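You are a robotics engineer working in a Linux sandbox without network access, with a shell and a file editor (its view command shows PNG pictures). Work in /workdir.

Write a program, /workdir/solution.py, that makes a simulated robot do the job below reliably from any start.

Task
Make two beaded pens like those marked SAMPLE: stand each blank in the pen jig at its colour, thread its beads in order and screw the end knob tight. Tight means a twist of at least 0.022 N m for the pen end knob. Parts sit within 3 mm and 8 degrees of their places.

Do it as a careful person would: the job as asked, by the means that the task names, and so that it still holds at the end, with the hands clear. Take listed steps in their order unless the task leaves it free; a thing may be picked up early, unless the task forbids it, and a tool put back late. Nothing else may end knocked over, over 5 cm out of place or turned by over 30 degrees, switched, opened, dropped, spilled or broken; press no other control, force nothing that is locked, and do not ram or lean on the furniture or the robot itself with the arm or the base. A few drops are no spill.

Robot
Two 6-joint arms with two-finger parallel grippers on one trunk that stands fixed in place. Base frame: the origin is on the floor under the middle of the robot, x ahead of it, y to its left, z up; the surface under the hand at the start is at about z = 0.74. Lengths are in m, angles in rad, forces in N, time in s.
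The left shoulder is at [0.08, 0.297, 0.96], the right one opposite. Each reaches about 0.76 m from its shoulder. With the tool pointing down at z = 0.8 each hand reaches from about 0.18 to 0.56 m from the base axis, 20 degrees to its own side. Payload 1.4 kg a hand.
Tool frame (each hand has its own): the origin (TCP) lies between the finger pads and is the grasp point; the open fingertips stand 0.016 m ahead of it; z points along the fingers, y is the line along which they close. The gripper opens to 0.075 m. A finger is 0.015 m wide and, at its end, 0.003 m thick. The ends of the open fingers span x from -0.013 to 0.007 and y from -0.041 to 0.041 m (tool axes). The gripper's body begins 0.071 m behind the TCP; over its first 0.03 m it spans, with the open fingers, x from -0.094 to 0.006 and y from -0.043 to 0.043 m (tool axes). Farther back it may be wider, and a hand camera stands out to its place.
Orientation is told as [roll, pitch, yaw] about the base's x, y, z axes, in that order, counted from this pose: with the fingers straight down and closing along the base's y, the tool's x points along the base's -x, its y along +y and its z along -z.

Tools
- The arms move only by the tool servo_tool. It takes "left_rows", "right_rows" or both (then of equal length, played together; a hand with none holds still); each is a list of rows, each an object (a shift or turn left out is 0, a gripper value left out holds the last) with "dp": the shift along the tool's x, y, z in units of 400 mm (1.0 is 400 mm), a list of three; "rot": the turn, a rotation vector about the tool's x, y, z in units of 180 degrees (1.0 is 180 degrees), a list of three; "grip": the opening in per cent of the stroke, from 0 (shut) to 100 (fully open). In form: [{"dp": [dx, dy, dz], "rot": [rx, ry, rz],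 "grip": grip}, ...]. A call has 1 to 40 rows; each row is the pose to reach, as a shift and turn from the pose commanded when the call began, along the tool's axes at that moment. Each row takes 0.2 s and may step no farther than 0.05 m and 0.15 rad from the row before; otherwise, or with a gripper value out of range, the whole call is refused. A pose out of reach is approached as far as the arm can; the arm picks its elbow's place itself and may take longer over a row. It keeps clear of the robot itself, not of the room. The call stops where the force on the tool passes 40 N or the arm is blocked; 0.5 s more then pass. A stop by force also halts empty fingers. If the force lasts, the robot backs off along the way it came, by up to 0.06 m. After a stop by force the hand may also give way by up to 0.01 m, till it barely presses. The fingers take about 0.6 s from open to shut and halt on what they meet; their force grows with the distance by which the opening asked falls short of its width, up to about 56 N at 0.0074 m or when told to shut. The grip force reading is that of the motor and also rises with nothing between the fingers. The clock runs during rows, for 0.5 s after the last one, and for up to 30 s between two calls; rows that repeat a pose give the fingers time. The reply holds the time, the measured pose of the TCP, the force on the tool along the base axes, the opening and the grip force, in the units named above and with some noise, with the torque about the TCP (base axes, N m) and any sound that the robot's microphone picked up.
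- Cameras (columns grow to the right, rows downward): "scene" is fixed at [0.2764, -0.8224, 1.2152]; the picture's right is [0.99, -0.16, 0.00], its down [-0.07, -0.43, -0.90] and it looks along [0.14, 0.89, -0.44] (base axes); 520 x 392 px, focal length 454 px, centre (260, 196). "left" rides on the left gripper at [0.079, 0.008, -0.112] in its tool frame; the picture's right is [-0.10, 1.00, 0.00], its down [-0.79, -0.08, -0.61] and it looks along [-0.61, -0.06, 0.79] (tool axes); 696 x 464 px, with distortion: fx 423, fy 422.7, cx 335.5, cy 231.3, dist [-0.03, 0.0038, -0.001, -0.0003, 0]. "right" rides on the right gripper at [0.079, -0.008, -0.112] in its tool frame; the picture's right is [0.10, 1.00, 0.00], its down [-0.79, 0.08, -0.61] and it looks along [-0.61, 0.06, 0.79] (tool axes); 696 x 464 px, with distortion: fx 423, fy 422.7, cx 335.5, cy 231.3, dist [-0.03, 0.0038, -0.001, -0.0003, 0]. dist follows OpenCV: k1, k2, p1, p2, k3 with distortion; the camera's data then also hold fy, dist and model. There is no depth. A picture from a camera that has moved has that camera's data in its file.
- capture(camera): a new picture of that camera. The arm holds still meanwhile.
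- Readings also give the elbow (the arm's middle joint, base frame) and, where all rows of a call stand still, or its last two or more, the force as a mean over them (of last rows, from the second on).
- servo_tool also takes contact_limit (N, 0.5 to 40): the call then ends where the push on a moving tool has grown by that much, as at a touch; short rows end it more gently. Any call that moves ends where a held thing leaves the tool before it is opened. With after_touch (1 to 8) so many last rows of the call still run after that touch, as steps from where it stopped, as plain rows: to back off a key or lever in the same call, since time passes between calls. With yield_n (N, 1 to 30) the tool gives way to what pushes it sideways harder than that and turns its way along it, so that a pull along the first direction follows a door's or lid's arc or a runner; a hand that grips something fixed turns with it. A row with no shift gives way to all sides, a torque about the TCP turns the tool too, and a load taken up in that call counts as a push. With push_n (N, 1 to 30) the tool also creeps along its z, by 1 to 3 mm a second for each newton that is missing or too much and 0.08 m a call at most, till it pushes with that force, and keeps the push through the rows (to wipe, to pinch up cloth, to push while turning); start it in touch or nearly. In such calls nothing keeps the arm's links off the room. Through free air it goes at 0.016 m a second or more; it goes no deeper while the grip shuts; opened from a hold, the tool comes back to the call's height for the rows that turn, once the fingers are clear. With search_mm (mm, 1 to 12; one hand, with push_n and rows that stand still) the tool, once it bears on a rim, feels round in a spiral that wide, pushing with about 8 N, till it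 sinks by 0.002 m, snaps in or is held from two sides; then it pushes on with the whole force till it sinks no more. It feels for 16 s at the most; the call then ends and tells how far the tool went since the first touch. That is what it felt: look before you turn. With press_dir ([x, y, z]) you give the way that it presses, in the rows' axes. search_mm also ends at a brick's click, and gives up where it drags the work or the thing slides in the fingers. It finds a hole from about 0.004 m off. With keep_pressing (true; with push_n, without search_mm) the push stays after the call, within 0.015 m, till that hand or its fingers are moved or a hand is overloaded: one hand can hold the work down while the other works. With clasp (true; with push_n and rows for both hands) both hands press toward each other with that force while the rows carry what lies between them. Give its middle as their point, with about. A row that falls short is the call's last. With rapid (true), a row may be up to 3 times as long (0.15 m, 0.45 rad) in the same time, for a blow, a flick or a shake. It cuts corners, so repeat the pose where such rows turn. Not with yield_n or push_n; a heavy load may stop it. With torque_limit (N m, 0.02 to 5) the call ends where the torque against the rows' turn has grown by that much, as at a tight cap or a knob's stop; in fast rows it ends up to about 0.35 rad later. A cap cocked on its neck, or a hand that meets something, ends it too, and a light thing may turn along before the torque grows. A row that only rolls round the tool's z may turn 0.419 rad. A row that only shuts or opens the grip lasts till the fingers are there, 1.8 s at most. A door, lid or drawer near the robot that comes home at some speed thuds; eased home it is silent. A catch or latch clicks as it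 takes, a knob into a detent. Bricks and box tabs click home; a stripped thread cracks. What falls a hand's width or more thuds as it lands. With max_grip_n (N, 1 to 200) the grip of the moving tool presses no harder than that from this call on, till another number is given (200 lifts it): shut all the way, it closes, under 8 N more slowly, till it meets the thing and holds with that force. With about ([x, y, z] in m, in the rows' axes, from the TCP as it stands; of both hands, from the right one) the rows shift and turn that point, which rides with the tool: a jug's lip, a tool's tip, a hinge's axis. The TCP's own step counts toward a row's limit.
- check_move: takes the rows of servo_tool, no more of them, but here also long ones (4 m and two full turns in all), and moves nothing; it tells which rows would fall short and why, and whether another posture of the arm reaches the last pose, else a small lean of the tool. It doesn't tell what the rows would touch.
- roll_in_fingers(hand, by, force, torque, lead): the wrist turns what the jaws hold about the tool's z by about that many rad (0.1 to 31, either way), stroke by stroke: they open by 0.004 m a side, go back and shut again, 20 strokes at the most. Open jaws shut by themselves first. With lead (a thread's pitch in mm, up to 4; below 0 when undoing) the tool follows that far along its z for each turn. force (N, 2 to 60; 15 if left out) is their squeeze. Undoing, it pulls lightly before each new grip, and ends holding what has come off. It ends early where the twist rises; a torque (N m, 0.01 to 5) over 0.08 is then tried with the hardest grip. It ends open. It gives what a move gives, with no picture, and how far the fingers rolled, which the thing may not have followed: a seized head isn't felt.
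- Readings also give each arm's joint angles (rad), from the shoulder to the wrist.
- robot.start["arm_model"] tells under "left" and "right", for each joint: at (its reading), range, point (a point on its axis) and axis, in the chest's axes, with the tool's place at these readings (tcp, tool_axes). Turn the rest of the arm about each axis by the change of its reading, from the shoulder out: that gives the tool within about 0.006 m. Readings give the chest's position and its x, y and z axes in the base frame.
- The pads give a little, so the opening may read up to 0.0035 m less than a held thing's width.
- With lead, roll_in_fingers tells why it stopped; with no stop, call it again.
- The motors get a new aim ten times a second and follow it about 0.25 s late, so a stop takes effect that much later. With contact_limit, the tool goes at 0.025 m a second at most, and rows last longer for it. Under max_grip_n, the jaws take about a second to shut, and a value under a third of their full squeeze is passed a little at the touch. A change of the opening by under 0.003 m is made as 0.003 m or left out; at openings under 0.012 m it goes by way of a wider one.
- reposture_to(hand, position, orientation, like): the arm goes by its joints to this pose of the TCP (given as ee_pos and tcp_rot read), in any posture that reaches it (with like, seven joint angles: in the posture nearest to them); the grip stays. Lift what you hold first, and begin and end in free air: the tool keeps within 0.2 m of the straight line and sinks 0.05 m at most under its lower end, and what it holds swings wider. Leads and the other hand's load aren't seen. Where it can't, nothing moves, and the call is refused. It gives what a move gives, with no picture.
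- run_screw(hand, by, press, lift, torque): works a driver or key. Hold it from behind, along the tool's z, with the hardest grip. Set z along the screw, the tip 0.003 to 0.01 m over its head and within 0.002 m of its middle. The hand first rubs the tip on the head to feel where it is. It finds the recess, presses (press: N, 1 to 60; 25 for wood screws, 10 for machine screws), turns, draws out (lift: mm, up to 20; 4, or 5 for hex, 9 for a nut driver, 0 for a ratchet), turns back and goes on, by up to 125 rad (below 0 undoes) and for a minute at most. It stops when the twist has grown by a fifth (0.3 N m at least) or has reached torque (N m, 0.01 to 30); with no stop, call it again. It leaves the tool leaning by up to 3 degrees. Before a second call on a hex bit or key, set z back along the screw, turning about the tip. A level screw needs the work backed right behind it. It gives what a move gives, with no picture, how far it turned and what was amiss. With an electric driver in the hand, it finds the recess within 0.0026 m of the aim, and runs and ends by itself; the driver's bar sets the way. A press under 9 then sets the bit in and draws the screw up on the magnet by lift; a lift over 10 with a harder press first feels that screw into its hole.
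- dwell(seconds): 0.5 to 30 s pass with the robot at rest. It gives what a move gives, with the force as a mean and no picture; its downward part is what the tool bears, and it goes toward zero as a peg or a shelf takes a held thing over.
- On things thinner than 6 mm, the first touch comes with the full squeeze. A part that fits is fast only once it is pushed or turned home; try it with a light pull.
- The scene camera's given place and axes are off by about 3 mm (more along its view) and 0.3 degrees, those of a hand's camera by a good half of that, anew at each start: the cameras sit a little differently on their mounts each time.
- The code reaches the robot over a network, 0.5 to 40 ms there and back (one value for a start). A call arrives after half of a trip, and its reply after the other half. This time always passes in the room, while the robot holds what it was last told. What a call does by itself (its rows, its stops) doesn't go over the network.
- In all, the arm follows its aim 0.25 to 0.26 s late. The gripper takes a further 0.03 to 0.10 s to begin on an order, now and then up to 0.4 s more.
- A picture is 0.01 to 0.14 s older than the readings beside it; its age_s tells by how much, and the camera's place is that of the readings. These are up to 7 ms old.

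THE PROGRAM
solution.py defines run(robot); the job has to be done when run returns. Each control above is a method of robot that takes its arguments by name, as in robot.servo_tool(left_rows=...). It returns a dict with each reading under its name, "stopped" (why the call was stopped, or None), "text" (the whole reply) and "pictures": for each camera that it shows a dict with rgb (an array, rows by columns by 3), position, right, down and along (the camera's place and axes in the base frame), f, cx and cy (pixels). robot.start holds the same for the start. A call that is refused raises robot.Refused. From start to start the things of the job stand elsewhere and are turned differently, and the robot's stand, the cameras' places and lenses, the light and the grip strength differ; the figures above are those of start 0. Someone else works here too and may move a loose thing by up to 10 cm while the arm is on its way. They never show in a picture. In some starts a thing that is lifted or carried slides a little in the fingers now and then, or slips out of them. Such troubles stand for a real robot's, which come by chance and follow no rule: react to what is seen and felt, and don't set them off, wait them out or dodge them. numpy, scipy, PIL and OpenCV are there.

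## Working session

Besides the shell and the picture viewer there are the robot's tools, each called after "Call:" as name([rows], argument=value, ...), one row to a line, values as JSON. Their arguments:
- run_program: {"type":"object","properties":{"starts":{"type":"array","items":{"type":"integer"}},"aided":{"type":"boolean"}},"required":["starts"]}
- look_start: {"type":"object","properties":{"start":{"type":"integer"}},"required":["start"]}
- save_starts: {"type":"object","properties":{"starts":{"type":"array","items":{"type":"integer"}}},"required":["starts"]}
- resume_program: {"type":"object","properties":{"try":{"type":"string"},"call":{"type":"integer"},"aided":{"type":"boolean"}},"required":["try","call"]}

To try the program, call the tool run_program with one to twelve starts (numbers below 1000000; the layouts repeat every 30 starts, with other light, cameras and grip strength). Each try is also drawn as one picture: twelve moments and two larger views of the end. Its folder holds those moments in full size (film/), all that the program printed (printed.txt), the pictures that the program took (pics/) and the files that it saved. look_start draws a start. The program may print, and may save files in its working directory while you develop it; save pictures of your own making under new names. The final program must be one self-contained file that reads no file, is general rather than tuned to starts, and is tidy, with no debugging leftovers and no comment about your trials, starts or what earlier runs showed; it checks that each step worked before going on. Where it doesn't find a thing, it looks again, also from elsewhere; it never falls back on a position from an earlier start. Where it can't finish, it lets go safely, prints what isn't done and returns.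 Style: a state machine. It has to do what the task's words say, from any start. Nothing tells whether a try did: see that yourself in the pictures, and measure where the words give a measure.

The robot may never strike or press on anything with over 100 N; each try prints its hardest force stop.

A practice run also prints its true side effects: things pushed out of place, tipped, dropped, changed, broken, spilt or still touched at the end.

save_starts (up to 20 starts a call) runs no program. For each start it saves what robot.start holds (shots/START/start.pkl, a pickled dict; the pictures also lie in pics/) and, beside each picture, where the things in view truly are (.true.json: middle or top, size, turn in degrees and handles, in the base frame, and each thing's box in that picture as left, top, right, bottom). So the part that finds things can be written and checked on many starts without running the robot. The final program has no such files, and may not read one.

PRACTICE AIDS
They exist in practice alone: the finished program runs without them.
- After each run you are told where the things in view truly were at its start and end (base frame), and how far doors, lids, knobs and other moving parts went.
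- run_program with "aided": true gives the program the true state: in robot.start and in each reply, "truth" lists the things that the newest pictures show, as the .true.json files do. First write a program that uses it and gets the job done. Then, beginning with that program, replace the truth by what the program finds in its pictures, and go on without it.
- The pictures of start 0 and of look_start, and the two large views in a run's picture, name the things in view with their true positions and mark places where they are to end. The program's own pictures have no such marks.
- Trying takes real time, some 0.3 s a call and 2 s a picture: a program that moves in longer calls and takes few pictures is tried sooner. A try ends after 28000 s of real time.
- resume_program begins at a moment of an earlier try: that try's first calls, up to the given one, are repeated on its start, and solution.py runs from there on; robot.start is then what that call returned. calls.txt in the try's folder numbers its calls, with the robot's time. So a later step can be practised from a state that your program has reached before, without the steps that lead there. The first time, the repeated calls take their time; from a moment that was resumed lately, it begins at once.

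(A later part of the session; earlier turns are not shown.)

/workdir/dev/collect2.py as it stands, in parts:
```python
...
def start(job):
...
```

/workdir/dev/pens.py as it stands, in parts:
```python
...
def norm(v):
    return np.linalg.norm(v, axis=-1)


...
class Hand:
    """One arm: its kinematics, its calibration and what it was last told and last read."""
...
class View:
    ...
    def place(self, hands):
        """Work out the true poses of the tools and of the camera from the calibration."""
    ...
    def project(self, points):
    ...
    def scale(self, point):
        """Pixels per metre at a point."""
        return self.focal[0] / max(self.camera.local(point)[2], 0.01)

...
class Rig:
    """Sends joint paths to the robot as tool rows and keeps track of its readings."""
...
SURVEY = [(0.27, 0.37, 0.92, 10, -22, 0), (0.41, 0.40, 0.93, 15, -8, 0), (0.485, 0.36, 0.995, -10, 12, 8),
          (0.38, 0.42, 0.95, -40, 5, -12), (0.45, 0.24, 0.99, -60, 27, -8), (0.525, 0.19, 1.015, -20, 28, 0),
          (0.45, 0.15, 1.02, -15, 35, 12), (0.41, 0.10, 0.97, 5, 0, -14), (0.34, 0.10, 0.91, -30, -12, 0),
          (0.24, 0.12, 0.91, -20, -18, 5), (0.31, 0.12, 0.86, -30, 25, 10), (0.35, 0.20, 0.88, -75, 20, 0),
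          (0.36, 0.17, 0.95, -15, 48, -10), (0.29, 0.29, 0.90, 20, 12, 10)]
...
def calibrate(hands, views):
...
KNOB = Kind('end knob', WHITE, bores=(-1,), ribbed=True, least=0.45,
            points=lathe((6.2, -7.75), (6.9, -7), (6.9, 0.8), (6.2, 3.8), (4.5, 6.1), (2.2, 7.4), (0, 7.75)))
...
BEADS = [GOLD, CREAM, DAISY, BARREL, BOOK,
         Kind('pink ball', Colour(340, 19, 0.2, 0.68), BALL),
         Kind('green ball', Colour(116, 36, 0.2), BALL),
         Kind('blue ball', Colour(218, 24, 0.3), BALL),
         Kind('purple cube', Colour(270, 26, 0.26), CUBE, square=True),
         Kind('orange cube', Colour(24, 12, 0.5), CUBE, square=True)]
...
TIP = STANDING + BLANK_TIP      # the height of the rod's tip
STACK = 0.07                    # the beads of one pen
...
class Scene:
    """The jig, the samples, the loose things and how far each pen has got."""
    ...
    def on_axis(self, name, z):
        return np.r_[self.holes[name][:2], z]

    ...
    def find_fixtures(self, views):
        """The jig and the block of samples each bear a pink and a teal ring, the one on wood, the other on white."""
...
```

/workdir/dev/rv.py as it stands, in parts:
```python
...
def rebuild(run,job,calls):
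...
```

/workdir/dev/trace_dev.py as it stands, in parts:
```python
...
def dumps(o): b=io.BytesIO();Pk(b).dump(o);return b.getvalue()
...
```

```bash
cd /workdir && cat src/30_rig.py; cat dev/trace_dev.py | head -80
```

```text
# ---------------------------------------------------------------- pictures and motion

class View:
    """A picture, the pose of its camera and where the hands were."""

    def __init__(self, picture, name, hands):
        self.name = name
        self.rgb = np.asarray(picture['rgb'])
        self.focal = np.array([picture['f'], picture.get('fy', picture['f'])])
        self.centre = np.array([picture['cx'], picture['cy']])
        self.dist = np.array(picture.get('dist', np.zeros(5)), float)
        axes = Rotation.from_matrix(np.array([picture[k] for k in ('right', 'down', 'along')]).T).as_matrix()
        self.camera = Pose(np.array(picture['position'], float), axes)
        self.arms = {h.name: (h.read.copy(), h.lag, h.gap) for h in hands}
        self.tools = {}
        self.place(hands)

    def place(self, hands):
        """Work out the true poses of the tools and of the camera from the calibration."""
        for hand in hands:
            q, lag, gap = self.arms[hand.name]
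            self.tools[hand.name] = (hand.pose_at(q, lag), gap)
            if hand.name == self.name:
                self.camera = self.tools[hand.name][0] @ hand.mount
                self.gain = hand.gain

    def shift(self, shift):
        tool, gap = self.tools[self.name]
        self.camera, self.tools[self.name] = self.camera.shifted(shift), (tool.shifted(shift), gap)

    def balanced(self):
        """The picture with the colour cast taken out, so that the table is a grey of 100."""
        return np.minimum(self.rgb * self.gain.astype(np.float32), np.float32(255 * self.gain.min()))

    def project(self, points):
        local = self.camera.local(points)
        xy = np.clip(local[..., :2] / np.maximum(local[..., 2:], 5 * MM), -2, 2)
        x, y = xy[..., 0], xy[..., 1]
        k1, k2, p1, p2, _ = self.dist
        r2 = x * x + y * y
        radial = 1 + k1 * r2 + k2 * r2 * r2
        bent = np.stack([x * radial + 2 * p1 * x * y + p2 * (r2 + 2 * x * x),
                         y * radial + p1 * (r2 + 2 * y * y) + 2 * p2 * x * y], -1)
        return bent * self.focal + self.centre

    def sight(self, pixels):
        """Unit directions of pixels in the camera's axes."""
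        pixels = np.asarray(pixels, float)
        xy = cv2.undistortPoints(((pixels - self.centre) / self.focal).reshape(-1, 1, 2), np.eye(3), self.dist)
        xy = xy.reshape(pixels.shape)
        return unit(np.concatenate([xy, np.ones_like(xy[..., :1])], -1))

    def rays(self, pixels):
        return self.sight(pixels) @ self.camera.R.T

    def at_height(self, pixels, z):
        rays = self.rays(pixels)
        return self.camera.p + rays * ((z - self.camera.p[2]) / np.minimum(rays[..., 2:], -1e-3))

    def scale(self, point):
        """Pixels per metre at a point."""
        return self.focal[0] / max(self.camera.local(point)[2], 0.01)

    def inside(self, pixels, border=0):
        size = np.array(self.rgb.shape[1::-1])
        return ((pixels >= border) & (pixels <= size - 1 - border)).all(-1)

    def mask(self, solids, grow=0):
        """The pixels that these convex solids, each given by its corners, cover."""
        mask = np.zeros(self.rgb.shape[:2], np.uint8)
        for corners in solids:
            if (self.camera.local(corners)[:, 2] > 0.01).all():
                hull = cv2.convexHull(self.project(corners).astype(np.float32))
                cv2.fillConvexPoly(mask, np.int32(np.round(hull * 16)), 1, shift=4)
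        if grow:
            mask = cv2.dilate(mask, cv2.getStructuringElement(cv2.MORPH_ELLIPSE, (2 * grow + 1,) * 2))
        return mask > 0

    def cover(self, grow=0, but=()):
        """The pixels that the grippers hide, but for some fingers, each given as its hand's name and its side."""
        solids = []
        for name, (tool, gap) in self.tools.items():
            own = [finger_corners(gap, sign, i, i + 2) for sign in (-1, 1) if (name, sign) not in but
                   for i in range(len(FINGER_SECTIONS) - 1)]
            own.append(np.array(list(itertools.product((-0.094, 0.009), (-0.05, 0.05), (-0.06, -0.09)))))
            if name != self.name:
                own.append(np.array(list(itertools.product((-0.075, -0.013), (-0.03, 0.03), (-0.09, -0.24)))))
            solids += [tool.apply(corners) for corners in own]
        return self.mask(solids, grow)

    def table_colour(self):
        """The usual colour of the table in this picture; None where it shows too little of it."""
        pixels = np.moveaxis(np.mgrid[4:self.rgb.shape[1]:8, 4:self.rgb.shape[0]:8], 0, -1).reshape(-1, 2)
        x, y, _ = self.at_height(pixels, TABLE).T
        pixels = pixels[(x > 0.24) & (x < 0.74) & (abs(y) < 0.55) & ~self.cover(6)[pixels[:, 1], pixels[:, 0]]]
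        return np.median(self.rgb[pixels[:, 1], pixels[:, 0]], 0) + 0.5 if len(pixels) > 100 else None


class Rig:
    """Sends joint paths to the robot as tool rows and keeps track of its readings."""

    def __init__(self, robot):
        self.robot = robot
        chest = np.array([0.0, 0.0, round(robot.start['chest position'][2], 2)])
        self.hands = [Hand('left', chest), Hand('right', chest)]
        self.left, self.right = self.hands
        self.thuds = 0      # things heard to fall
        self.note(robot.start)
        for hand in self.hands:
            hand.told = hand.read.copy()

    def other(self, hand):
        return self.right if hand is self.left else self.left

    def note(self, reply):
        self.reply = reply
        self.thuds += 'thud' in reply.get('text', '')
        for hand in self.hands:
            R = Rotation.from_euler('xyz', reply[f'{hand.name}_tcp_rot']).as_matrix() @ FINGERS_DOWN
            pose = Pose(np.array(reply[f'{hand.name}_ee_pos'], float), R)
            q = np.array(reply[f'{hand.name}_joint angles'], float)[[0, 1, 3, 4, 5, 6]]
            tool, points, axes = hand.chain(q)
            jacobian = np.vstack([np.cross(axes, tool.p - points).T / 0.15, axes.T / 0.7, np.eye(6)])
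            q += np.linalg.lstsq(jacobian, np.r_[(pose.p - tool.p) / 0.15, rot_log(R @ tool.R.T) / 0.7, np.zeros(6)],
                                 rcond=None)[0]
            if hand.read is not None:
                hand.lag = float(np.clip(hand.lag + (q[0] - hand.read[0]) / JOINT_PLAY[0], -1, 1))
            hand.read = q
            hand.gap = reply[f'{hand.name}_finger_gap']

    def look(self, name):
        return View(self.robot.capture(camera=name)['pictures'][name], name, self.hands)

    @staticmethod
    def rows(hand, path, gap=None):
        origin = hand.chain(hand.told)[0].inverse()
        steps = [origin @ hand.chain(q)[0] for q in path]
        grip = {} if gap is None else {'grip': float(np.clip(100 * gap / FULL_GAP, 0, 100))}
        rows, last = [], np.zeros(3)
        for step in steps:
            turn = rot_log(step.R) / math.pi
            last = turn - 2 * unit(turn) if norm(turn - last) > 1.5 else turn       # no jump at half a turn
            rows.append({'dp': (step.p / 0.4).tolist(), 'rot': last.tolist(), **grip})
        return {f'{hand.name}_rows': rows}

    @staticmethod
    def short_rows(hand, reply):
        """The rows, counted from 1, of which a reply says that a hand falls short."""
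        found = re.search(hand.name + r' hand (?:would fall short|out of reach)[^:]*: row ([\d, ]+)', reply['text'])
        return [int(row) for row in re.findall(r'\d+', found[1])] if found else []

    def playable(self, hand, path):
        """How many of these waypoints the robot's own guard lets a hand reach."""
        return min(self.short_rows(hand, self.robot.check_move(**self.rows(hand, path))), default=len(path) + 1) - 1

    def allows(self, hand, path):
        path = path[::-math.ceil(len(path) / 40)][::-1]
        return self.playable(hand, path) == len(path)

    def send(self, paths, gaps=None, **options):
        """Play joint paths of equal length, one row a waypoint. Returns why the robot stopped, if it did."""
        for first in range(0, max(map(len, paths.values())), 40):
            pieces = {hand: path[first:first + 40] for hand, path in paths.items()}
            rows = collections.ChainMap(*(self.rows(hand, piece, (gaps or {}).get(hand)) for hand, piece in pieces.items()))
            self.note(self.robot.servo_tool(**rows, **options))
            short = [hand for hand in pieces if self.short_rows(hand, self.reply)]
            why = self.reply['stopped'] or short and 'it fell short'
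            for hand, piece in pieces.items():
                hand.adrift |= bool(why)
                if hand in short or why and 'measured' in why:
                    hand.told = hand.read.copy()
                else:
                    hand.told = self.progress(hand, [hand.told] + piece) if why else piece[-1].copy()
            if why:
                return why
        return None

    def anchor(self, hand):
        """Command the pose at which a hand in free air is meant to be, so that later rows count from a known pose."""
        if hand.adrift:
            pose = hand.chain(hand.told)[0]
            angles = Rotation.from_matrix(pose.R @ FINGERS_DOWN).as_euler('xyz')
            with contextlib.suppress(self.robot.Refused):
                self.note(self.robot.reposture_to(hand=hand.name, position=pose.p.tolist(), orientation=angles.tolist(),
                                                  like=list(self.reply[f'{hand.name}_joint angles'])))
                hand.adrift = False

    @staticmethod
    def progress(hand, path):
        """The point of a joint path at which a stopped hand stands."""
        fine = np.concatenate([np.linspace(a, b, 25) for a, b in zip(path, path[1:])])
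        here = hand.chain(hand.read)[0].p
        return min(fine, key=lambda q: norm(hand.chain(q)[0].p - here) + 0.01 * norm(q - hand.read))

    @staticmethod
    def sweep(hand, start, end, step=0.035):
        """Waypoints on the straight joint path, each within a row's reach of the one before."""
        count = 1
        while True:
            path = list(np.linspace(start, end, count + 1))
            tools = [hand.chain(q)[0] for q in path]
            excess = max(max(norm(b.p - a.p) / step, norm(rot_log(a.R.T @ b.R)) / 0.135)
                         for a, b in zip(tools, tools[1:]))
            if excess <= 1:
                return path[1:]
            count = max(count + 1, int(count * excess))

    def move_together(self, targets, gaps=None):
        paths = {hand: self.sweep(hand, hand.told, q) for hand, q in targets.items()}
        length = max(map(len, paths.values()))
        return self.send({hand: list(np.linspace(hand.told, q, length + 1)[1:]) for hand, q in targets.items()}, gaps)

    def route(self, hand, goal, space, gap, berth, detours):
        """Corners of a joint path to goal that keeps clear of the solids and a berth from the other arm; None if there is none.

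        With detours, so many random poses near both ends are tried as well, and the way may be narrower."""
        other = self.other(hand)
        theirs = other.spheres(other.told, other.gap, loaded=True)

        def room(q):
            spheres = hand.spheres(q, gap, loaded=True)
            return min(space.clearance(spheres), separation(spheres, theirs) - berth)

        ends = [(hand.pose_at(q), room(q)) for q in (hand.told, goal)]
        margin = 0.012 if detours else 0.02

        def free(a, b):
            for q in self.sweep(hand, a, b, 0.008):
                tcp = hand.pose_at(q).p
                if room(q) < min(margin, *(left - MM + 10 * margin * norm(tcp - end.p) for end, left in ends)):
                    return False
            return True

        corners = [hand.told, goal, hand.rest, hand.solve(Pose(np.array([0.4, 0.25 * hand.side, 1.05]), attitude(0, 0.8)))]
        poses = [end.shifted(rise * UP - back * unit(level(end.p - hand.base)))
                 for (end, _), rise, back in itertools.product(ends, (0, 0.05, 0.12, 0.23), (0, 0.06, 0.14)) if rise + back]
        poses += [Pose(end.p + 0.06 * noise[:3] + 0.03 * UP, end.R @ rot_exp(0.15 * noise[3:]))
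                  for end, _ in ends for noise in np.random.default_rng(0).normal(size=(detours, 6))]
        corners += [q for q in map(hand.joints_for, poses) if q is not None and room(q) > 0.008]
        places = np.array([np.r_[hand.pose_at(q).p, 0.1 * q] for q in corners])
        cost = cdist(places, places) + 0.05
        checked = set()
        while True:
            before = shortest_path(cost, indices=0, return_predecessors=True)[1]
            if before[1] < 0:
                return None
            way = [1]
            while way[0]:
                way.insert(0, before[way[0]])
            legs = [leg for leg in zip(way, way[1:]) if leg not in checked]
            blocked = next((leg for leg in legs if not free(corners[leg[0]], corners[leg[1]]) or checked.add(leg)), None)
            if blocked is None:
                return [corners[k] for k in way[1:]]
            cost[blocked] = cost[blocked[::-1]] = np.inf

    def travel(self, hand, goal, space, gap=None, detours=60):
        """Take a hand to goal on a free way that the robot's guard allows. False if there is none."""
        for count, berth in itertools.product(sorted({0, detours}), (0.008, 0.04)):
            corners = self.route(hand, goal, space, max(hand.gap, gap or 0), berth, count) or []
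            path = [q for start, end in zip([hand.told] + corners, corners) for q in self.sweep(hand, start, end) + [end]]
            if path and self.allows(hand, path):
                stopped = self.send({hand: path}, {hand: gap})
                if stopped:
                    raise Setback(f'the {hand.name} hand was stopped: {stopped}')
                return True
        return False

    def line(self, hand, start, end, step):
        """Joint waypoints that take the tool straight from one pose to another."""
        count = max(1, math.ceil(max(norm(end.p - start.p) / step, norm(rot_log(start.R.T @ end.R)) / 0.1)))
        return [hand.reach(start.toward(end, t)) for t in np.linspace(0, 1, count + 1)[1:]]

    def glide(self, hand, *poses, step=0.01, **options):
        path = []
        for start, end in zip((hand.aim,) + poses, poses):
            path += self.line(hand, start, end, step)
        return self.send({hand: path}, **options)

    def settle(self, hand, goal, tolerance, hop=0.016, tries=8, spare=0.0):
        """Come down on goal again and again, aiming off by what friction took, till the tool stands there.

        The first aim lies higher by spare. Returns the goal, raised if the tool bears on something before it gets there."""
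        target, highs = hand.reach(goal), []
        bias = hand.reach(goal.shifted(spare * UP)) - target
        borne = 0.0         # the part of the last miss that is too large for friction
        for attempt in range(tries):
            above = hand.reach(goal.shifted((hop + 1.5 * borne) * UP))
            path = self.sweep(hand, hand.told, above + bias) + list(np.linspace(above, target, 3) + bias)
            if self.send({hand: path}):
                raise Setback(f'the {hand.name} hand was stopped')
            miss = hand.pose.apply(GRIP) - goal.apply(GRIP)
            if norm(miss * [1, 1, 0.35]) < tolerance * (1 + 0.15 * attempt):
                break
            highs = highs[-2:] + [miss[2]]
            if attempt >= 2 and min(highs) > 0.0015 and np.ptp(highs) < min(0.4 * min(highs), 0.0012):
                return self.settle(hand, goal.shifted((miss[2] + 0.5 * MM) * UP), tolerance, hop, tries - 1)
            borne = max(miss[2] - 0.004, 0.0)
            bias -= (0.8 if attempt < 2 else 0.5) * (hand.read - hand.reach(goal.shifted(borne * UP)))
        return goal

    def relax(self, hand):
        """Command a hand to where it stands, so that it does not spring on when its fingers move."""
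        self.send({hand: [hand.read.copy()]})

    def grip(self, hand, gap, **options):
        self.send({hand: [hand.told]}, {hand: gap}, **options)

    def viewpoints(self, hand, target, space, merit, ranges, slopes, other_at=()):
        """Joint angles from which the hand's camera sees target, the best by merit(sight line, range) first, if it has any.

        They leave room for the other hand at all the poses other_at, and look past it at the first of these."""
        other = self.other(hand)
        theirs = [other.spheres(q, other.gap) for q in map(other.reach, other_at)] or [other.spheres(other.told, other.gap)]
        apart = space.distances(np.r_[target, 0.004][None])[0] > 0
        options = []
        for bearing, slope, reach in itertools.product(np.arange(0, 360, 12) * DEG, slopes, ranges):
            sight = attitude(bearing, math.pi / 2 - slope)
            worth = merit(sight[:, 2], reach)
            if worth is None:
                continue
            for dip, lean in itertools.product((0.15, -0.08, -0.3), (0, -0.45, 0.45)):
                R = sight @ rot_z(lean) @ rot_y(dip - math.asin(hand.mount.R[0, 2]))
                pose = Pose(target - reach * sight[:, 2] - R @ hand.mount.p, R)
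                q = hand.solve(pose)
                if q is not None and hand.freedom(q) > 0.12:
                    cost = 0.1 * (abs(lean) + abs(dip)) + 0.03 * norm(q - hand.told) + 120 * hand.strain(q)
                    options.append((worth - cost, pose, sight[:, 2], reach))
        options.sort(key=lambda option: -option[0])
        for first in range(0, len(options), 150):
            posts = []
            for worth, pose, sight, reach in options[first:first + 150]:
                q = hand.joints_for(pose)
                beam = np.array([(*(target - d * sight), 0.004 + 0.03 * d) for d in np.arange(0.01, reach, 0.006)])
                if q is not None and (space.distances(beam)[:, apart] > 0).all() and separation(beam[4:], theirs[0]) > 0:
                    spheres = hand.spheres(q, FULL_GAP)
                    berth = min(separation(spheres, each) for each in theirs)
                    if berth > 0.025 and space.clearance(spheres) > 0.015:
                        posts.append((worth + 15 * min(berth, 0.055), q))
            yield from (q for _, q in sorted(posts, key=lambda post: -post[0]))

"""dev only: logging, recording and checkpoints around pens.py"""
import weakref,sys,pickle,io,os,time,traceback,functools,importlib.util,shutil
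sys.path.insert(0,'/workdir/dev')
import pens as P
from pens import *
np.set_printoptions(precision=1,suppress=True,linewidth=220)
SING={'k:'+k.name:k for k in BEADS+[KNOB,HOLDER,BOARD]+list(BLANKS.values())+list(RINGS.values())};SING['ball']=BALL
BYID={id(v):k for k,v in SING.items()}
RGB={}
class Pk(pickle.Pickler):
    def persistent_id(s,o):
        if id(o) in BYID: return BYID[id(o)]
        if id(o) in RGB: return ('rgb',RGB[id(o)][0])
        if isinstance(o,Proxy): return 'robot'
@functools.lru_cache(400)
def rgb_of(path): return np.ascontiguousarray(cv2.imread(path)[...,::-1])
class Un(pickle.Unpickler):
    robot=None
    def persistent_load(s,k):
        if k=='robot': return s.robot
        if isinstance(k,tuple):
            a=rgb_of(k[1]);RGB[id(a)]=(k[1],a);return a
        return SING[k]
def dumps(o): b=io.BytesIO();Pk(b).dump(o);return b.getvalue()
def loads(b,robot=None): u=Un(io.BytesIO(b));u.robot=robot;return u.load()
def events(d):
    f=open(d+'/events.pkl','rb')
    while True:
        try: yield pickle.load(f)
        except EOFError: return
class Proxy:
    def __init__(s,r): s.r=r;s.calls=0;s.start=r.start;s.Refused=r.Refused;s.truth=[];s.time=0
    def __getattr__(s,n):
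        def f(**k):
            s.calls+=1;r=getattr(s.r,n)(**k);s.time=r.get('time',s.time)
            if n=='capture': s.truth=r.get('truth') or []
            if r.get('stopped'): print('   STOP',s.calls,r['stopped'][:110])
            for l in r.get('text','').split('\n'):
                if 'sound' in l or 'heard' in l: print('   SOUND',s.calls,l)
                elif l.strip() and not l.startswith(('left_','right_','time','chest')) and n!='capture' and 'allow a turn' not in l and 'every row' not in l and 'stops so far' not in l and 'commanded pose is now' not in l: print('   TEXT',s.calls,l[:400])
            s.keys=list(r)
            return r
        return f
def near(views,kind,p):
    key='knob' if kind is KNOB else kind.name.split()[0]+' pen' if 'blank' in kind.name else kind.name
    c=[t for v in views for t in getattr(v,'truth',[]) if key in t['name']]
    if not c: return '-'
    t=min(c[::-1],key=lambda t:norm(np.array(t['centre'])-p));c=np.array(t['centre'])-.033*UP*('blank' in kind.name)
    return f"e{(p-c)*1e3} T{t['tilt']}"
def true_skew(sc,name,views):
    h=sc.holes[name];T={}
    for v in views:
        for t in v.truth:
            c=np.array(t['centre'])
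            if norm(c[:2]-h[:2])<.016 and .82<c[2]<.925: T[t['name'],round(c[2]/.02+.1) if 'gold' in t['name'] else 0]=c
    P=np.array(sorted(T.values(),key=lambda c:c[2]))
    if len(P)==7:
        d=(P[:,:2]-P[0,:2]-(P[:,2:]-P[0,2])/(P[6,2]-P[0,2])*(P[6,:2]-P[0,:2]))[1:6];k=norm(d).argmax();return f'{k}:{d[k]*1e3}'
def tilt(R): return angle_between(R[:,2],UP)/DEG
def main(robot,resume=None,until=None,start=None,quick=False):
    rb=Proxy(robot);os.makedirs('v',exist_ok=True);os.makedirs('ck',exist_ok=True);ev=open('events.pkl','wb');shutil.copy('/workdir/dev/pens.py','pens_used.py')
    out=sys.stdout;sys.stdout=open('log.txt','w',buffering=1)
    look=Rig.look
    def mylook(self,name):
        v=look(self,name);v.truth=rb.truth;v.call=rb.calls;p=os.path.abspath(f'v/{rb.calls}.jpg')
        cv2.imwrite(p,v.rgb[...,::-1],[cv2.IMWRITE_JPEG_QUALITY,97,cv2.IMWRITE_JPEG_SAMPLING_FACTOR,cv2.IMWRITE_JPEG_SAMPLING_FACTOR_444]);RGB[id(v.rgb)]=(p,None);weakref.finalize(v.rgb,RGB.pop,id(v.rgb),None);return v
    Rig.look=mylook
    mv=open('moves.txt','w');send=Rig.send
    def mysend(s,paths,gaps=None,**o):
        cut=quick and 'torque_limit' in o
        if cut: paths={h:p[:max(1,int(len(p)*.6))] for h,p in paths.items()}
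        r=send(s,paths,gaps,**o) or cut and 'torque' or None
        for h in paths: print(rb.calls,h.name[0],len(paths[h]),'t%.1f'%rb.time,'grip',h.pose.apply(GRIP)*1e3,'lag',(h.pose.apply(GRIP)-h.aim.apply(GRIP))*1e3,'dq',np.round((h.read-h.told)/DEG,2).tolist(),'gap%.1f'%(h.gap*1e3),'F',s.reply[h.name+'_contact_force'],o or '',file=mv,flush=True)
        return r
    Rig.send=mysend
    def rec(owner,name,show):
        f=getattr(owner,name)
        def g(*a,**k):
            b=dumps((a,k));r=None
            try: r=f(*a,**k);return r
```

```bash
cd /workdir && sed -n 1,140p src/20_arm.py; grep -n "def " src/40_calib.py src/60_scene.py
```

```text
# ---------------------------------------------------------------- arm model

JOINT_LOW = np.array([-2.583, -1.536, 0.26, -1.536, 0.035, -2.059])
JOINT_HIGH = np.array([3.019, 2.059, 3.054, 1.536, 3.107, 2.059])
UPPER_ARM = 0.264
FOREARM = np.array([-0.06, 0.0, 0.245])
WRIST_LINK = 0.074
WRIST_TO_TCP = np.array([0.044, 0.0, 0.1663])
JOINT_SAG = np.array([0.0, 0.04, 0.04, 0.45, 0.55, 0.0]) * DEG      # per N m of gravity load
JOINT_PLAY = np.array([0.11, 0.0, 0.0, 0.09, 0.09, 0.0]) * DEG
CAMERA_TURN = {'left': [-0.49604, -0.54753, 1.60175], 'right': [-0.53352, -0.48400, 1.41570]}
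FULL_GAP = 0.075
FINGER_TIP = 0.0153
GRIP = np.array([0.001, 0.0, 0.0095])       # where a held part sits between the pads
# Sections through a finger in tool axes: z, x of the back edge, x of the front edge, thickness.
FINGER_SECTIONS = np.array([[FINGER_TIP, -0.0058, 0.006, 0.0028], [-0.011, -0.0262, 0.006, 0.0073],
                            [-0.035, -0.050, 0.007, 0.022], [-0.052, -0.094, 0.007, 0.035],
                            [-0.062, -0.094, 0.007, 0.035]])


def finger_corners(gap, sign, first=0, last=None):
    return np.array([[x, sign * (gap / 2 + y), z] for z, back, front, thick in FINGER_SECTIONS[first:last]
                     for x in (back, front) for y in (0, thick)])


def finger_spheres():
    """Spheres (x, y from the pad, z, radius) that fill one finger."""
    spheres = []
    for z in (0.0141, 0.0115, 0.0085, 0.005, 0.001, -0.0035, -0.009, -0.015, -0.022, -0.031, -0.042, -0.054):
        back, front, thick = (np.interp(-z, -FINGER_SECTIONS[:, 0], FINGER_SECTIONS[:, i]) for i in (1, 2, 3))
        radius = min(thick / 2, 0.009)
        count = math.ceil((front - back - 2 * radius) / (1.8 * radius)) + 1
        for x in np.linspace(back + radius, front - radius, count):
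            spheres += [(x, y, z, radius) for y in {radius, thick - radius}]
    return np.array(spheres)


FINGER_SPHERES = finger_spheres()
BODY_SPHERES = np.array([(x, y, -0.075, 0.016) for x in (-0.08, -0.055, -0.03, -0.005) for y in (-0.035, 0, 0.035)]
                        + [(-0.044, 0, z, 0.032) for z in (-0.11, -0.14, -0.17)]
                        + [(x, 0, -0.12, 0.01) for x in (0.0, 0.02, 0.04, 0.06)])


class Hand:
    """One arm: its kinematics, its calibration and what it was last told and last read."""

    def __init__(self, name, chest):
        self.name = name
        self.side = 1 if name == 'left' else -1
        self.base = np.array([0.06, 0.3 * self.side, 0.0]) + chest
        self.tool_at_zero = np.array([[1.0, 0, 0], [0, 0, -self.side], [0, self.side, 0]])
        self.mount = Pose(np.array([0.079, 0.0078 * self.side, -0.1124]), rot_exp(CAMERA_TURN[name]))
        self.offsets = np.zeros(6)      # true minus read zero of each joint
        self.shift = np.zeros(3)        # true minus read place of the whole arm
        self.gain = np.ones(3)          # takes the colour cast out of its camera's pictures
        self.lag = 0.0          # the side of its play on which the first joint rests
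        self.told = None        # commanded joint angles
        self.adrift = False     # a stop has left the commanded angles in doubt
        self.read = None        # joint angles that the motors report
        self.gap = FULL_GAP
        self.rest = self.solve(Pose(np.array([0.29, 0.33 * self.side, 1.0]), attitude(0, 0.3)))
        self.load = np.zeros((0, 4))    # spheres, in tool axes, around what the fingers hold

    def chain(self, q):
        """The tool pose, and a point on and the direction of each joint's axis."""
        plane = rot_z(-self.side * q[0])
        link = plane @ rot_y(q[1] + q[2] + q[3])
        shoulder = self.base + 0.02 * plane[:, 0]
        elbow = shoulder + plane @ rot_y(q[1])[:, 2] * UPPER_ARM
        knuckle = elbow + plane @ rot_y(q[1] + q[2]) @ FOREARM
        wrist = knuckle + link[:, 2] * WRIST_LINK
        flange = link @ rot_x(-self.side * q[4])
        R = flange @ rot_y(q[5]) @ self.tool_at_zero
        points = np.array([self.base, shoulder, elbow, knuckle, wrist, wrist])
        axes = np.array([-self.side * UP, *[plane[:, 1]] * 3, -self.side * link[:, 0], flange[:, 1]])
        return Pose(wrist + R @ WRIST_TO_TCP, R), points, axes

    def solve(self, pose):
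        """Joint angles of the ideal arm for a tool pose; None out of reach."""
        wrist = pose.p - pose.R @ WRIST_TO_TCP - self.base
        azimuth = heading(wrist)
        R = rot_z(-azimuth) @ pose.R
        yaw = math.acos(min(1.0, max(-1.0, -self.side * R[1, 2])))
        pitch = (math.atan2(R[0, 2], R[2, 2]) + 1) % (2 * math.pi) - 1
        out = math.hypot(wrist[0], wrist[1]) - 0.02 - WRIST_LINK * math.sin(pitch)
        high = wrist[2] - WRIST_LINK * math.cos(pitch)
        forearm = math.hypot(FOREARM[0], FOREARM[2])
        cosine = (out ** 2 + high ** 2 - UPPER_ARM ** 2 - forearm ** 2) / (2 * UPPER_ARM * forearm)
        if abs(cosine) > 1:
            return None
        bend = math.acos(cosine)
        shoulder = math.atan2(out, high) - math.atan2(forearm * math.sin(bend), UPPER_ARM + forearm * cosine)
        elbow = bend - math.atan2(FOREARM[0], FOREARM[2])
        rest = (rot_y(pitch) @ rot_x(-self.side * yaw)).T @ R @ self.tool_at_zero.T
        return np.array([-self.side * azimuth, shoulder, elbow, pitch - shoulder - elbow, yaw,
                         math.atan2(rest[0, 2], rest[0, 0])])

    def error(self, q):
        """True minus read joint angles: the zero offsets and the give under gravity."""
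        tool, points, axes = self.chain(q)
        masses = np.array([1.3, 1.0, 0.45, 1.1])
        centres = np.array([points[1:3].mean(0), points[2:4].mean(0), points[3:5].mean(0),
                            points[4] + 0.058 * tool.R[:, 2]])
        load = np.zeros(6)
        for j in range(1, 5):
            lever = masses[j - 1:] @ (centres[j - 1:] - points[j])
            load[j] = 9.81 * (axes[j, 1] * lever[0] - axes[j, 0] * lever[1])
        return self.offsets + JOINT_SAG * load + JOINT_PLAY * np.tanh(load / 0.05)

    def true_joints(self, q, lag=0.0):
        true = q + self.error(q)
        true[0] -= lag * JOINT_PLAY[0]
        return true

    def pose_at(self, q, lag=0.0):
        return self.chain(self.true_joints(q, lag))[0].shifted(self.shift)

    @property
    def pose(self):
        return self.pose_at(self.read, self.lag)

    @property
    def aim(self):
        return self.pose_at(self.told)

    def joints_for(self, pose, margin=0.03):
        """The joint angles to command so that the tool truly gets there; None out of reach."""
        q = self.solve(pose.shifted(-self.shift))
        if q is None:
            return None
        q = q - self.error(q)
        return q if self.freedom(q) > margin else None

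    def reach(self, pose):
        """Like joints_for, but at the end of a joint's range the tool may lean a little about its grip."""
        q = self.joints_for(pose, 0.015)
        if q is not None:
            return q

        def miss(q):
src/40_calib.py:12:def sample(image, pixels):
src/40_calib.py:21:def fit_gain(hand, views):
src/40_calib.py:26:def fit_mount(hand, views):
src/40_calib.py:52:def match_views(views):
src/40_calib.py:74:def fit_offsets(hands, views):
src/40_calib.py:123:def calibrate(hands, views):
src/60_scene.py:22:    def axis(self):
src/60_scene.py:26:    def claim(self):
src/60_scene.py:31:    def upright(self):
src/60_scene.py:35:    def solids(self):
src/60_scene.py:44:def distinct(parts):
src/60_scene.py:53:def mosaic(views, z, solids=()):
src/60_scene.py:71:def peaks(response, count, least):
src/60_scene.py:77:def blobs(image, sigma=2.6):
src/60_scene.py:84:def evened(hsv):
src/60_scene.py:90:def cell_at(place):
src/60_scene.py:94:def footprint(solids, grow):
src/60_scene.py:102:def patches_of(kind, point, views, solids=(), most=5, margin=0.012):
src/60_scene.py:114:def stub(blank):
src/60_scene.py:119:def scatter(point, reach, step, turns=(0,)):
src/60_scene.py:124:def fit_upright(kind, point, views, solids=(), reach=0.006, turns=(0,)):
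src/60_scene.py:136:    def __init__(self):
src/60_scene.py:146:    def on_axis(self, name, z):
src/60_scene.py:149:    def progress(self, name):
src/60_scene.py:153:    def stack_top(self, name, count=None):
src/60_scene.py:157:    def middle(self, name, index):
src/60_scene.py:161:    def pen_solids(self, name):
src/60_scene.py:167:    def tall_solids(self, without=None):
src/60_scene.py:171:    def space(self, without=None):
src/60_scene.py:184:    def blocks(self):
src/60_scene.py:188:    def supports(self, point):
src/60_scene.py:198:    def nooks(self, kind):
src/60_scene.py:209:    def seat(self, part):
src/60_scene.py:214:    def find_fixtures(self, views):
src/60_scene.py:244:    def read_sample(self, name, views):
src/60_scene.py:249:        def evidence(patch):
src/60_scene.py:265:        def rows(beads, height, total):
src/60_scene.py:277:    def find_loose(self, views):
src/60_scene.py:302:    def find_holder(self, views):
src/60_scene.py:315:    def find_lying_blanks(self, views):
src/60_scene.py:322:    def find_boards(self, wood, views):
src/60_scene.py:337:    def locate(self, kind, point, views):
src/60_scene.py:344:        def doubt(positions, rotations):
src/60_scene.py:349:        def resting(place, R):
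src/60_scene.py:372:    def locate_blank(self, guess, views):
src/60_scene.py:386:        def rod_shows(pose):
src/60_scene.py:394:    def shows_part(self, name, index, views):
```

```bash
cd /workdir && ls runs | tail -60 | tr '\n' ' '; ls dev tmp | tr '\n' ' '; sed -n 100,170p src/60_scene.py; sed -n 244,276p src/60_scene.py; sed -n 80,140p dev/trace_dev.py; df -h . | tail -1
```

```text
070_start133 070_start134 070_start135 070_start136 070_start137 070_start138 070_start139 071_start140 071_start141 071_start142 071_start143 071_start144 071_start145 071_start146 071_start147 071_start148 071_start149 072_start147 073_start147 074_start147 075_start147 076_start147 077_start45 078_start45 079_start45 080_start45 081_start45 082_start45 083_start150 083_start151 083_start152 083_start153 083_start154 083_start155 083_start156 083_start177 084_start152 085_start152 086_start45 087_start180 087_start181 087_start182 087_start183 087_start184 087_start185 087_start186 087_start187 087_start188 087_start189 088_start182 089_start190 089_start191 089_start192 089_start193 089_start194 089_start195 089_start196 089_start197 089_start198 089_start212 dev: __pycache__ base.py bore.py build.sh collect2.py collect3.py collect4.py crop.py data.py drift.py ed.py errs.py errs2.py exp_knob.py go.sh insp.py k6.sh k8.sh kfit.py knob1.py knob2.py knob3.py knob4.py knob5.py knob6.py knob7.py knobset.py koff.py lg.sh lint.py m.py mont.py ov.py pc.py pens.py picks.py play.py play2.py pm.py pnp.py pnp2.py recon.py reheld.py rv.py sfm.py sfm2.py sfm2show.py sk2.py sk3.py skew.py sol_070.py sol_087.py sol_089.py t1.py tfirst.py tfix.py tknob.py tloc.py tlook.py tloose.py tplan.py tplan2.py tplan3.py tplan4.py trace_dev.py trod.py tsample.py tsample2.py tsample3.py tscene.py tside.py tspot.py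 tspot2.py tsurvey.py ttip.py ttip2.py ttip3.py why.py xp.py zig.py  tmp: K.pkl W.pkl a.png a0.png a1.png a11.png a2.png b.png ba_028_start3.pkl ba_028_start4.pkl ba_028_start7.pkl ba_028_start9.pkl bore0.pkl bore1.pkl c1.py c2.py c3.py c4.py c5.py c6.py c7.py c8.py e.py e1.py e2.py e3.py e4.py e5.py firsts.pkl kf.pkl kfit2.py kin0.py knobs.pkl looks.pkl loose.pkl m0.png m1.png m8.png mask.png mont.py o0 o0.txt o1 o1.txt o2.txt obs.pkl pnp_041_start50.pkl pnp_x41.pkl pnp_x50.pkl q1.py q10.py q2.py q3.py q4.py q5.py q6.py q7.py q8.py q9.py s0.txt s0big.png s1.txt samples.pkl scene0.pkl scene1.pkl scene10.pkl scene11.pkl scene16.pkl scene17.pkl scene18.pkl scene2.pkl scene22.pkl scene28.pkl scene5.pkl scene8.pkl scenes0.png scenes1.png scenes2.png sk3.pkl stabs0.pkl stabs1.pkl stats.py stats2.py surveys.pkl t.py t0.txt t1.py t1.txt t10.py t11.py t12.py t13.py t14.py t15.py t16.py t17.py t18.py t19.py t2.py t20.py t21.py t22.py t23.py t24.py t25.py t26.py t27.py t28.py t29.py t3.py t30.py t4.py t5.py t6.py t7.py t8.py t9.py tscene.txt v1.py 

def patches_of(kind, point, views, solids=(), most=5, margin=0.012):
    """Evidence from the nearest pictures in which the point is in plain view."""
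    patches = []
    for view in sorted(views, key=lambda view: norm(view.camera.p - point)):
        pixel = view.project(point)
        if view.camera.local(point)[2] > 0.05 and view.inside(pixel, 8) and len(patches) < most:
            hidden = view.cover(2) | view.mask([s.corners for s in solids if s.may_hide(point, view.camera.p)], 2)
            if not hidden[int(pixel[1]), int(pixel[0])]:
                patches.append(Patch(view, Pose(point, np.eye(3)), kind, hidden, margin))
    return patches


def stub(blank):
    """What shows of a standing blank's barrel, about the blank's own origin."""
    return Kind(blank.name, blank.colour, lathe((6, 0), (6, 35)), bores=(), cut=(-1,))


def scatter(point, reach, step, turns=(0,)):
    offsets = np.arange(-reach, reach + step / 2, step)
    return [Pose(point + [dx, dy, 0], rot_z(turn)) for dx in offsets for dy in offsets for turn in turns]


def fit_upright(kind, point, views, solids=(), reach=0.006, turns=(0,)):
    """Fit an upright thing whose height is known."""
    patches = patches_of(kind, point, views, solids, margin=reach + 0.008)
    if not patches:
        return Fit(Pose(point, np.eye(3)), 0.0, 0.0, 0.0)
    return fit_pose(patches, scatter(point, reach, reach / 3, turns), np.diag([reach / 3, reach / 3, MM]),
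                    (0, 0, 0.06 * (len(turns) > 1)), lambda p, R: 0.02 * ((p[:, 2] - point[2]) / MM) ** 2)


class Scene:
    """The jig, the samples, the loose things and how far each pen has got."""

    def __init__(self):
        self.holes = {}         # the mouth of each colour's hole in the jig
        self.samples = {}       # the origin of each colour's sample pen
        self.fixtures = []
        self.holder = []
        self.boards = []
        self.clutter = []
        self.parts = []
        self.pens = {}          # what is threaded on each blank that stands in the jig

    def on_axis(self, name, z):
        return np.r_[self.holes[name][:2], z]

    def progress(self, name):
        """How many parts a pen bears; -1 before its blank stands."""
        return len(self.pens[name]) if name in self.pens else -1

    def stack_top(self, name, count=None):
        """The height up to which a pen is filled by its first so many parts."""
        return STANDING + BLANK_COLLAR + sum(kind.height for kind in self.pens[name][:count])

    def middle(self, name, index):
        """Where a part of a pen belongs."""
        return self.on_axis(name, self.stack_top(name, index) + self.pens[name][index].height / 2)

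    def pen_solids(self, name):
        x, y, _ = self.holes[name]
        collar, top = self.stack_top(name, 0), self.stack_top(name) + 0.004 * (KNOB in self.pens[name])
        solids = [Solid(x, y, TABLE, collar, 0.008), Solid(x, y, TABLE, TIP, 0.004)]
        return solids + [Solid(x, y, collar, top, 0.013)] * bool(self.pens[name])

    def tall_solids(self, without=None):
        return (self.fixtures + self.holder + [s for name in self.pens if name != without for s in self.pen_solids(name)]
                + [s for part in self.parts if part.kind.blank and part is not without for s in part.solids])

    def read_sample(self, name, views):
        """The row of beads, from the collar up, that best explains a sample pen; each picture may be a little off."""
        collar = self.samples[name] + BLANK_COLLAR * UP
        full, slack = round(STACK / MM), 9

        def evidence(patch):
            """For the patch's kind of bead at each shift aside and each height of its lower end."""
            kind = patch.kind
            aside, rise = np.mgrid[-10:11:2, -slack:full + slack][..., None] * MM
            centres = (collar + aside * patch.frame.R[:, 0] + (rise + kind.height / 2) * UP).reshape(-1, 3)
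            outlines = [patch.match(centres, np.tile(rot_z(turn), (len(centres), 1, 1)))[0]
                        for turn in np.arange(8 if kind.square else 1) * math.pi / 8]
            return (np.max(outlines, 0) + 0.5 * patch.colouring(centres)).reshape(rise.shape[:2])

        worth = {}
        for kind in BEADS:
            patches = patches_of(dataclasses.replace(kind, bores=()), collar + STACK / 2 * UP, views, most=4, margin=0.046)
            if len(patches) < 2:
                raise Setback(f'the {name} sample is not in view')
            worth[kind] = round(kind.height / MM), np.array([evidence(patch) for patch in patches])

        def rows(beads, height, total):
            if height == full:
                yield total.max((1, 2)).mean() / full - 0.02 * len(beads), beads
            for kind, (step, table) in worth.items():
                if height + step <= full:
                    yield from rows(beads + [kind], height + step, total + step * table[..., height:height + 2 * slack + 1])

        (rival, _), (merit, beads) = sorted(rows([], 0, 0), key=lambda row: row[0])[-2:]
        if merit < 0.6 or merit < rival + 0.04:
            raise Setback(f'the {name} sample is not seen clearly')
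        return beads

            try: r=f(*a,**k);return r
            finally:
                pickle.dump((rb.calls,job.state.value,name,b,dumps(r)),ev);ev.flush()
                try: t=show(r,*a,**k) if r is not None else 'None'
                except Exception as e: t=repr(e)
                if t: print(f'   {rb.calls} {name}',t)
        setattr(owner,name,g)
    rec(P,'register',lambda r,v,h,o:f'{r}')
    rec(P,'follow_held',lambda r,p,h,vs,*a:f'n{len(vs)} q{r.quality:.2f} seen{r.seen:.2f} loc{p.pose.p*1e3} tilt{tilt(r.pose.R):.1f} {near(vs,p.kind,r.pose.p)}')
    rec(P,'follow_loose',lambda r,p,vs,*a:f'd{(r.p-p.pose.p)*1e3} {near(vs,p.kind,r.p)}')
    rec(P,'find_marks',lambda r,m,p,vs,*a,**k:f'{m[0].name} q{r.quality:.2f} seen{r.seen:.2f} d{(r.pose.p-p)*1e3} at{r.pose.p*1e3}'+(f' foot{(job.foot-r.pose.p)*1e3}' if job.held else ''))
    rec(P,'find_tip',lambda r,m,p,vs,*a:f'q{r[1]:.2f} d{(r[0]-p)*1e3} at{r[0]*1e3} foot{(job.foot-r[0])*1e3}')
    rec(P,'find_skews',lambda r,s,n,vs:f'n{len(vs)} '+' '.join(f'{i}:{norm(d)*1e3:.1f}' for i,d in r.items())+f' worst {max(r.values(),key=norm)[:2]*1e3} true {true_skew(s,n,vs)}')
    rec(Scene,'shows_part',lambda r,s,n,i,vs:f'{n} {i} {r}')
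    rec(Scene,'read_sample',lambda r,s,n,vs:' '.join(k.name for k in r))
    rec(Scene,'find_loose',None)
    loc=Scene.locate
    rec(Scene,'locate_blank',lambda r,s,g,vs:f'q{r.quality:.2f} {near(vs,r.kind,r.pose.p)}')
    def myloc(s,k,p,vs):
        if len(vs)>5: return loc(s,k,p,vs)
        b=dumps(((s,k,p,vs),{}));r=loc(s,k,p,vs);pickle.dump((rb.calls,job.state.value,'locate',b,dumps(r)),ev)
        print(f'   {rb.calls} locate',k.name,r and f'q{r.quality:.2f} at{r.pose.p*1e3} tilt{tilt(r.pose.R):.0f} {near(vs,k,r.pose.p)}');return r
    Scene.locate=myloc
    gr=Planner.grasps
    def mygr(s,p,n,direct_only=False):
      for g in gr(s,p,n,direct_only):
        if not direct_only:
            def yp(R): return f'{heading(ahead(R))/DEG:.0f}/{math.atan2(R[:,2]@ahead(R),-R[2,2])/DEG:.0f}'
            print('   grasp',g and f'{g.hand.name} {yp(g.pose.R)} g{(g.gap-g.width)*1e3:.0f} z{g.pose.apply(GRIP)[2]*1e3:.0f}>'+('RELAY' if g.delivery is None else yp(g.delivery)))
        yield g
    Planner.grasps=mygr
    st=Rig.settle
    def myst(s,h,g,*a,**k):
        c=rb.calls;r=st(s,h,g,*a,**k);print(f'   {rb.calls} settle n{rb.calls-c} miss{(h.pose.p-g.p)*1e3}'+' RAISED'*(r is not g));return r
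    Rig.settle=myst
    gp=Rig.grip
    def mygp(s,h,gap,**k):
        gp(s,h,gap,**k)
        if gap==0 and (job.state.value!='tighten' or k.get('max_grip_n')==22): print(f'   {rb.calls} grip {h.gap*1e3:.1f} F{s.reply[h.name+"_grip_force"]} z{h.pose.apply(GRIP)[2]*1e3:.1f}')
    Rig.grip=mygp
    if resume:
        job,rb.calls=loads(open(resume,'rb').read(),rb);job.rig.note(robot.start)
    if resume:
        for k,v in dict(searched=False,errands=[],retried=False,misses=0,seated=None,jams={},finished=set(),squeezes=collections.Counter()).items(): job.__dict__.setdefault(k,v)
        for h in job.rig.hands: h.__dict__.setdefault('adrift',False)
    else: job=Job(rb)
    if start: start(job)
    t0=time.time();log=[]
    while job.state is not State.DONE:
        open(f'ck/{rb.calls}_{job.state.value}.pkl','wb').write(dumps((job,rb.calls)))
        if until and until(job): break
        if job.state is not State.CHOOSE: print(f'== {rb.calls} {job.state.value} {job.step} t{rb.time:.0f} real{time.time()-t0:.0f}',flush=True)
        s=job.state;n=sum(job.setbacks.values());c=rb.calls
        try: job.advance()
        except Exception: traceback.print_exc(file=sys.stdout);break
        if sum(job.setbacks.values())>n: log.append(f'{c}:{s.value}{job.step}')
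    job.report()
    sys.stdout=out
    print(*[l[:150] for l in open('log.txt').read().split('\n') if l and l[0] not in ' =' and not l.startswith(('The ','Not done'))][:8],sep='\n')
    print('SUM calls',rb.calls,'t',int(rb.time),'real',int(time.time()-t0),'pens',{k:len(v) for k,v in job.scene.pens.items()},'tight',job.tight,'setbacks',log)
/dev/vda        252G  8.2G   73G  11% /
```

```bash
cd /workdir && cat dev/sk3.py; cat > dev/revs.py <<'E'
"""collect the review views of untraced runs"""
import sys,glob,json,os;sys.path.insert(0,'/workdir/dev')
from rv import *
from multiprocessing import Pool
K={k.name:k for k in BEADS}
REC={'pink':[K[n] for n in('cream ball','gold spacer','red book','gold spacer','pink ball')]+[KNOB],'teal':[K[n] for n in('purple cube','yellow daisy','white barrel','gold spacer','green ball')]+[KNOB]}
class J: pass
def one(run):
    out=f'/workdir/tmp/rev_{run}.pkl'
    if os.path.exists(out): return
    job=J();job.rig=Rig.__new__(Rig);c=np.array([0,0,.96]);job.rig.hands=[Hand('left',c),Hand('right',c)];job.rig.left,job.rig.right=job.rig.hands
    L=[l.split() for l in open(f'/workdir/runs/{run}/calls.txt')];s=''.join({'capture':'C','servo_tool':'S','check_move':'k'}.get(l[3],'x') for l in L)
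    caps=[i+1 for i,c in enumerate(s) if c=='C']
    vs=rebuild(run,job,caps[:2*len(SURVEY)])
    for a,b in zip(vs[::2],vs[1::2]):
        a.arms[b.name]=b.arms[b.name];b.arms[a.name]=a.arms[a.name];a.place(job.rig.hands);b.place(job.rig.hands)
    calibrate(job.rig.hands,vs);sc=Scene();sc.find_fixtures(vs);sc.pens=REC
    groups=[]
    for m in re.finditer(r'(?:k*S?C)(?:(?:k+S)+C){3}(?!(?:k+S)+C(?:k+S)+C)',s):
        if m.start()<550: continue
        cs=[c for c in caps if m.start()<c<=m.end()];v=rebuild(run,job,cs)
        for name in REC:
            p=sc.on_axis(name,TIP-STACK/2);e=[abs(x.project(p)[0]-x.centre[0])/x.scale(p)+min(abs(norm(x.camera.p-p)-r) for r in(.19,.23,.28)) for x in v]
            if np.mean(e)<.014 and max(e)<.025: groups.append((name,v))
    print(run,[(n,[x.call for x in v]) for n,v in groups],flush=True)
    open(out,'wb').write(dumps((sc,groups)))
if __name__=='__main__':
    Pool(2).map(one,[os.path.basename(r) for a in sys.argv[1:] for r in sorted(glob.glob(f'/workdir/runs/{a}*'))],1)
E
time OMP_NUM_THREADS=1 OPENBLAS_NUM_THREADS=1 python dev/revs.py 087 089
```

```text
import sys;sys.path.insert(0,'/workdir/dev')
from sk2 import *
def measure(job,view):
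    sc,name=job.scene,job.name;kinds=[stub(BLANKS[name])]+sc.pens[name]
    pts=[sc.on_axis(name,STANDING)]+[sc.middle(name,i) for i in range(6)]
    side=unit(np.cross(pts[3]-view.camera.p,UP));out=[]
    for kind,p in zip(kinds,pts):
        own=patches_of(kind,p,[view],sc.tall_solids(name),margin=.014)
        if not own: out.append((p[2]+kind.middle[2],np.nan,0,0));continue
        f=track(own,Pose(p,NO_TURN),.01,(0,0,1.0*kind.square),.06,across(view,p))
        out.append((p[2]+kind.middle[2],side@(f.pose.p-p)*1e3,f.quality,f.seen))
    return side,np.array(out)
if __name__=='__main__':
    D=[]
    for run,call,job,views in cases('078','079','080','082','083'):
        D.append((run,call,job.name,truth_of(job,views),[measure(job,v) for v in views]))
    pickle.dump(D,open('/workdir/tmp/sk3.pkl','wb'));print(len(D))
087_start180 [('teal', [1042, 1045, 1048, 1051]), ('teal', [1226, 1229, 1232, 1235])]
087_start181 [('pink', [780, 783, 786, 789]), ('teal', [1061, 1064, 1067, 1070]), ('teal', [1241, 1244, 1247, 1250])]
087_start182 [('pink', [1025, 1028, 1031, 1034]), ('pink', [1144, 1147, 1150, 1153])]
087_start183 [('pink', [682, 685, 688, 691]), ('teal', [894, 897, 900, 903]), ('teal', [1062, 1065, 1068, 1071])]
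087_start184 [('pink', [816, 819, 822, 825]), ('teal', [1079, 1082, 1085, 1088]), ('teal', [1246, 1249, 1252, 1255])]
087_start185 [('pink', [802, 805, 808, 811]), ('teal', [1018, 1021, 1024, 1027]), ('teal', [1190, 1193, 1196, 1199])]
087_start186 [('pink', [716, 719, 722, 725]), ('teal', [940, 943, 946, 949]), ('teal', [1140, 1143, 1146, 1149])]
087_start187 [('pink', [817, 820, 823, 826]), ('teal', [1136, 1139, 1142, 1145]), ('teal', [1336, 1339, 1342, 1345])]
087_start188 [('pink', [1097, 1100, 1103, 1106]), ('teal', [1340, 1343, 1346, 1349]), ('teal', [1516, 1519, 1522, 1525])]
087_start189 [('pink', [699, 702, 705, 708]), ('teal', [924, 927, 930, 933]), ('teal', [1124, 1127, 1130, 1133])]
089_start190 [('pink', [700, 703, 706, 709]), ('teal', [929, 932, 935, 938]), ('teal', [1109, 1112, 1115, 1118])]
089_start191 [('pink', [822, 825, 828, 831]), ('pink', [850, 853, 856, 859]), ('pink', [878, 881, 884, 887]), ('teal', [1074, 1077, 1080, 1083]), ('teal', [1241, 1244, 1247, 1250])]
089_start192 [('pink', [729, 732, 735, 738]), ('teal', [985, 988, 991, 994]), ('teal', [1153, 1156, 1159, 1162])]
089_start193 [('pink', [722, 725, 728, 731]), ('teal', [938, 941, 944, 947]), ('teal', [1138, 1141, 1144, 1147])]
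089_start194 [('pink', [846, 849, 852, 855]), ('teal', [1116, 1119, 1122, 1125]), ('teal', [1140, 1143, 1146, 1149]), ('teal', [1324, 1327, 1330, 1333])]
089_start195 [('pink', [780, 783, 786, 789]), ('teal', [1067, 1070, 1073, 1076]), ('teal', [1219, 1222, 1225, 1228])]
089_start196 [('pink', [1174, 1177, 1180, 1183]), ('teal', [1397, 1400, 1403, 1406]), ('teal', [1565, 1568, 1571, 1574])]
089_start197 [('pink', [699, 702, 705, 708]), ('teal', [919, 922, 925, 928]), ('teal', [1119, 1122, 1125, 1128])]
089_start198 [('pink', [1077, 1080, 1083, 1086]), ('teal', [1313, 1316, 1319, 1322]), ('teal', [1481, 1484, 1487, 1490])]
089_start212 [('pink', [773, 776, 779, 782]), ('teal', [1019, 1022, 1025, 1028]), ('teal', [1195, 1198, 1201, 1204])]
real	0m59.687s
user	1m47.993s
sys	0m3.374s
```

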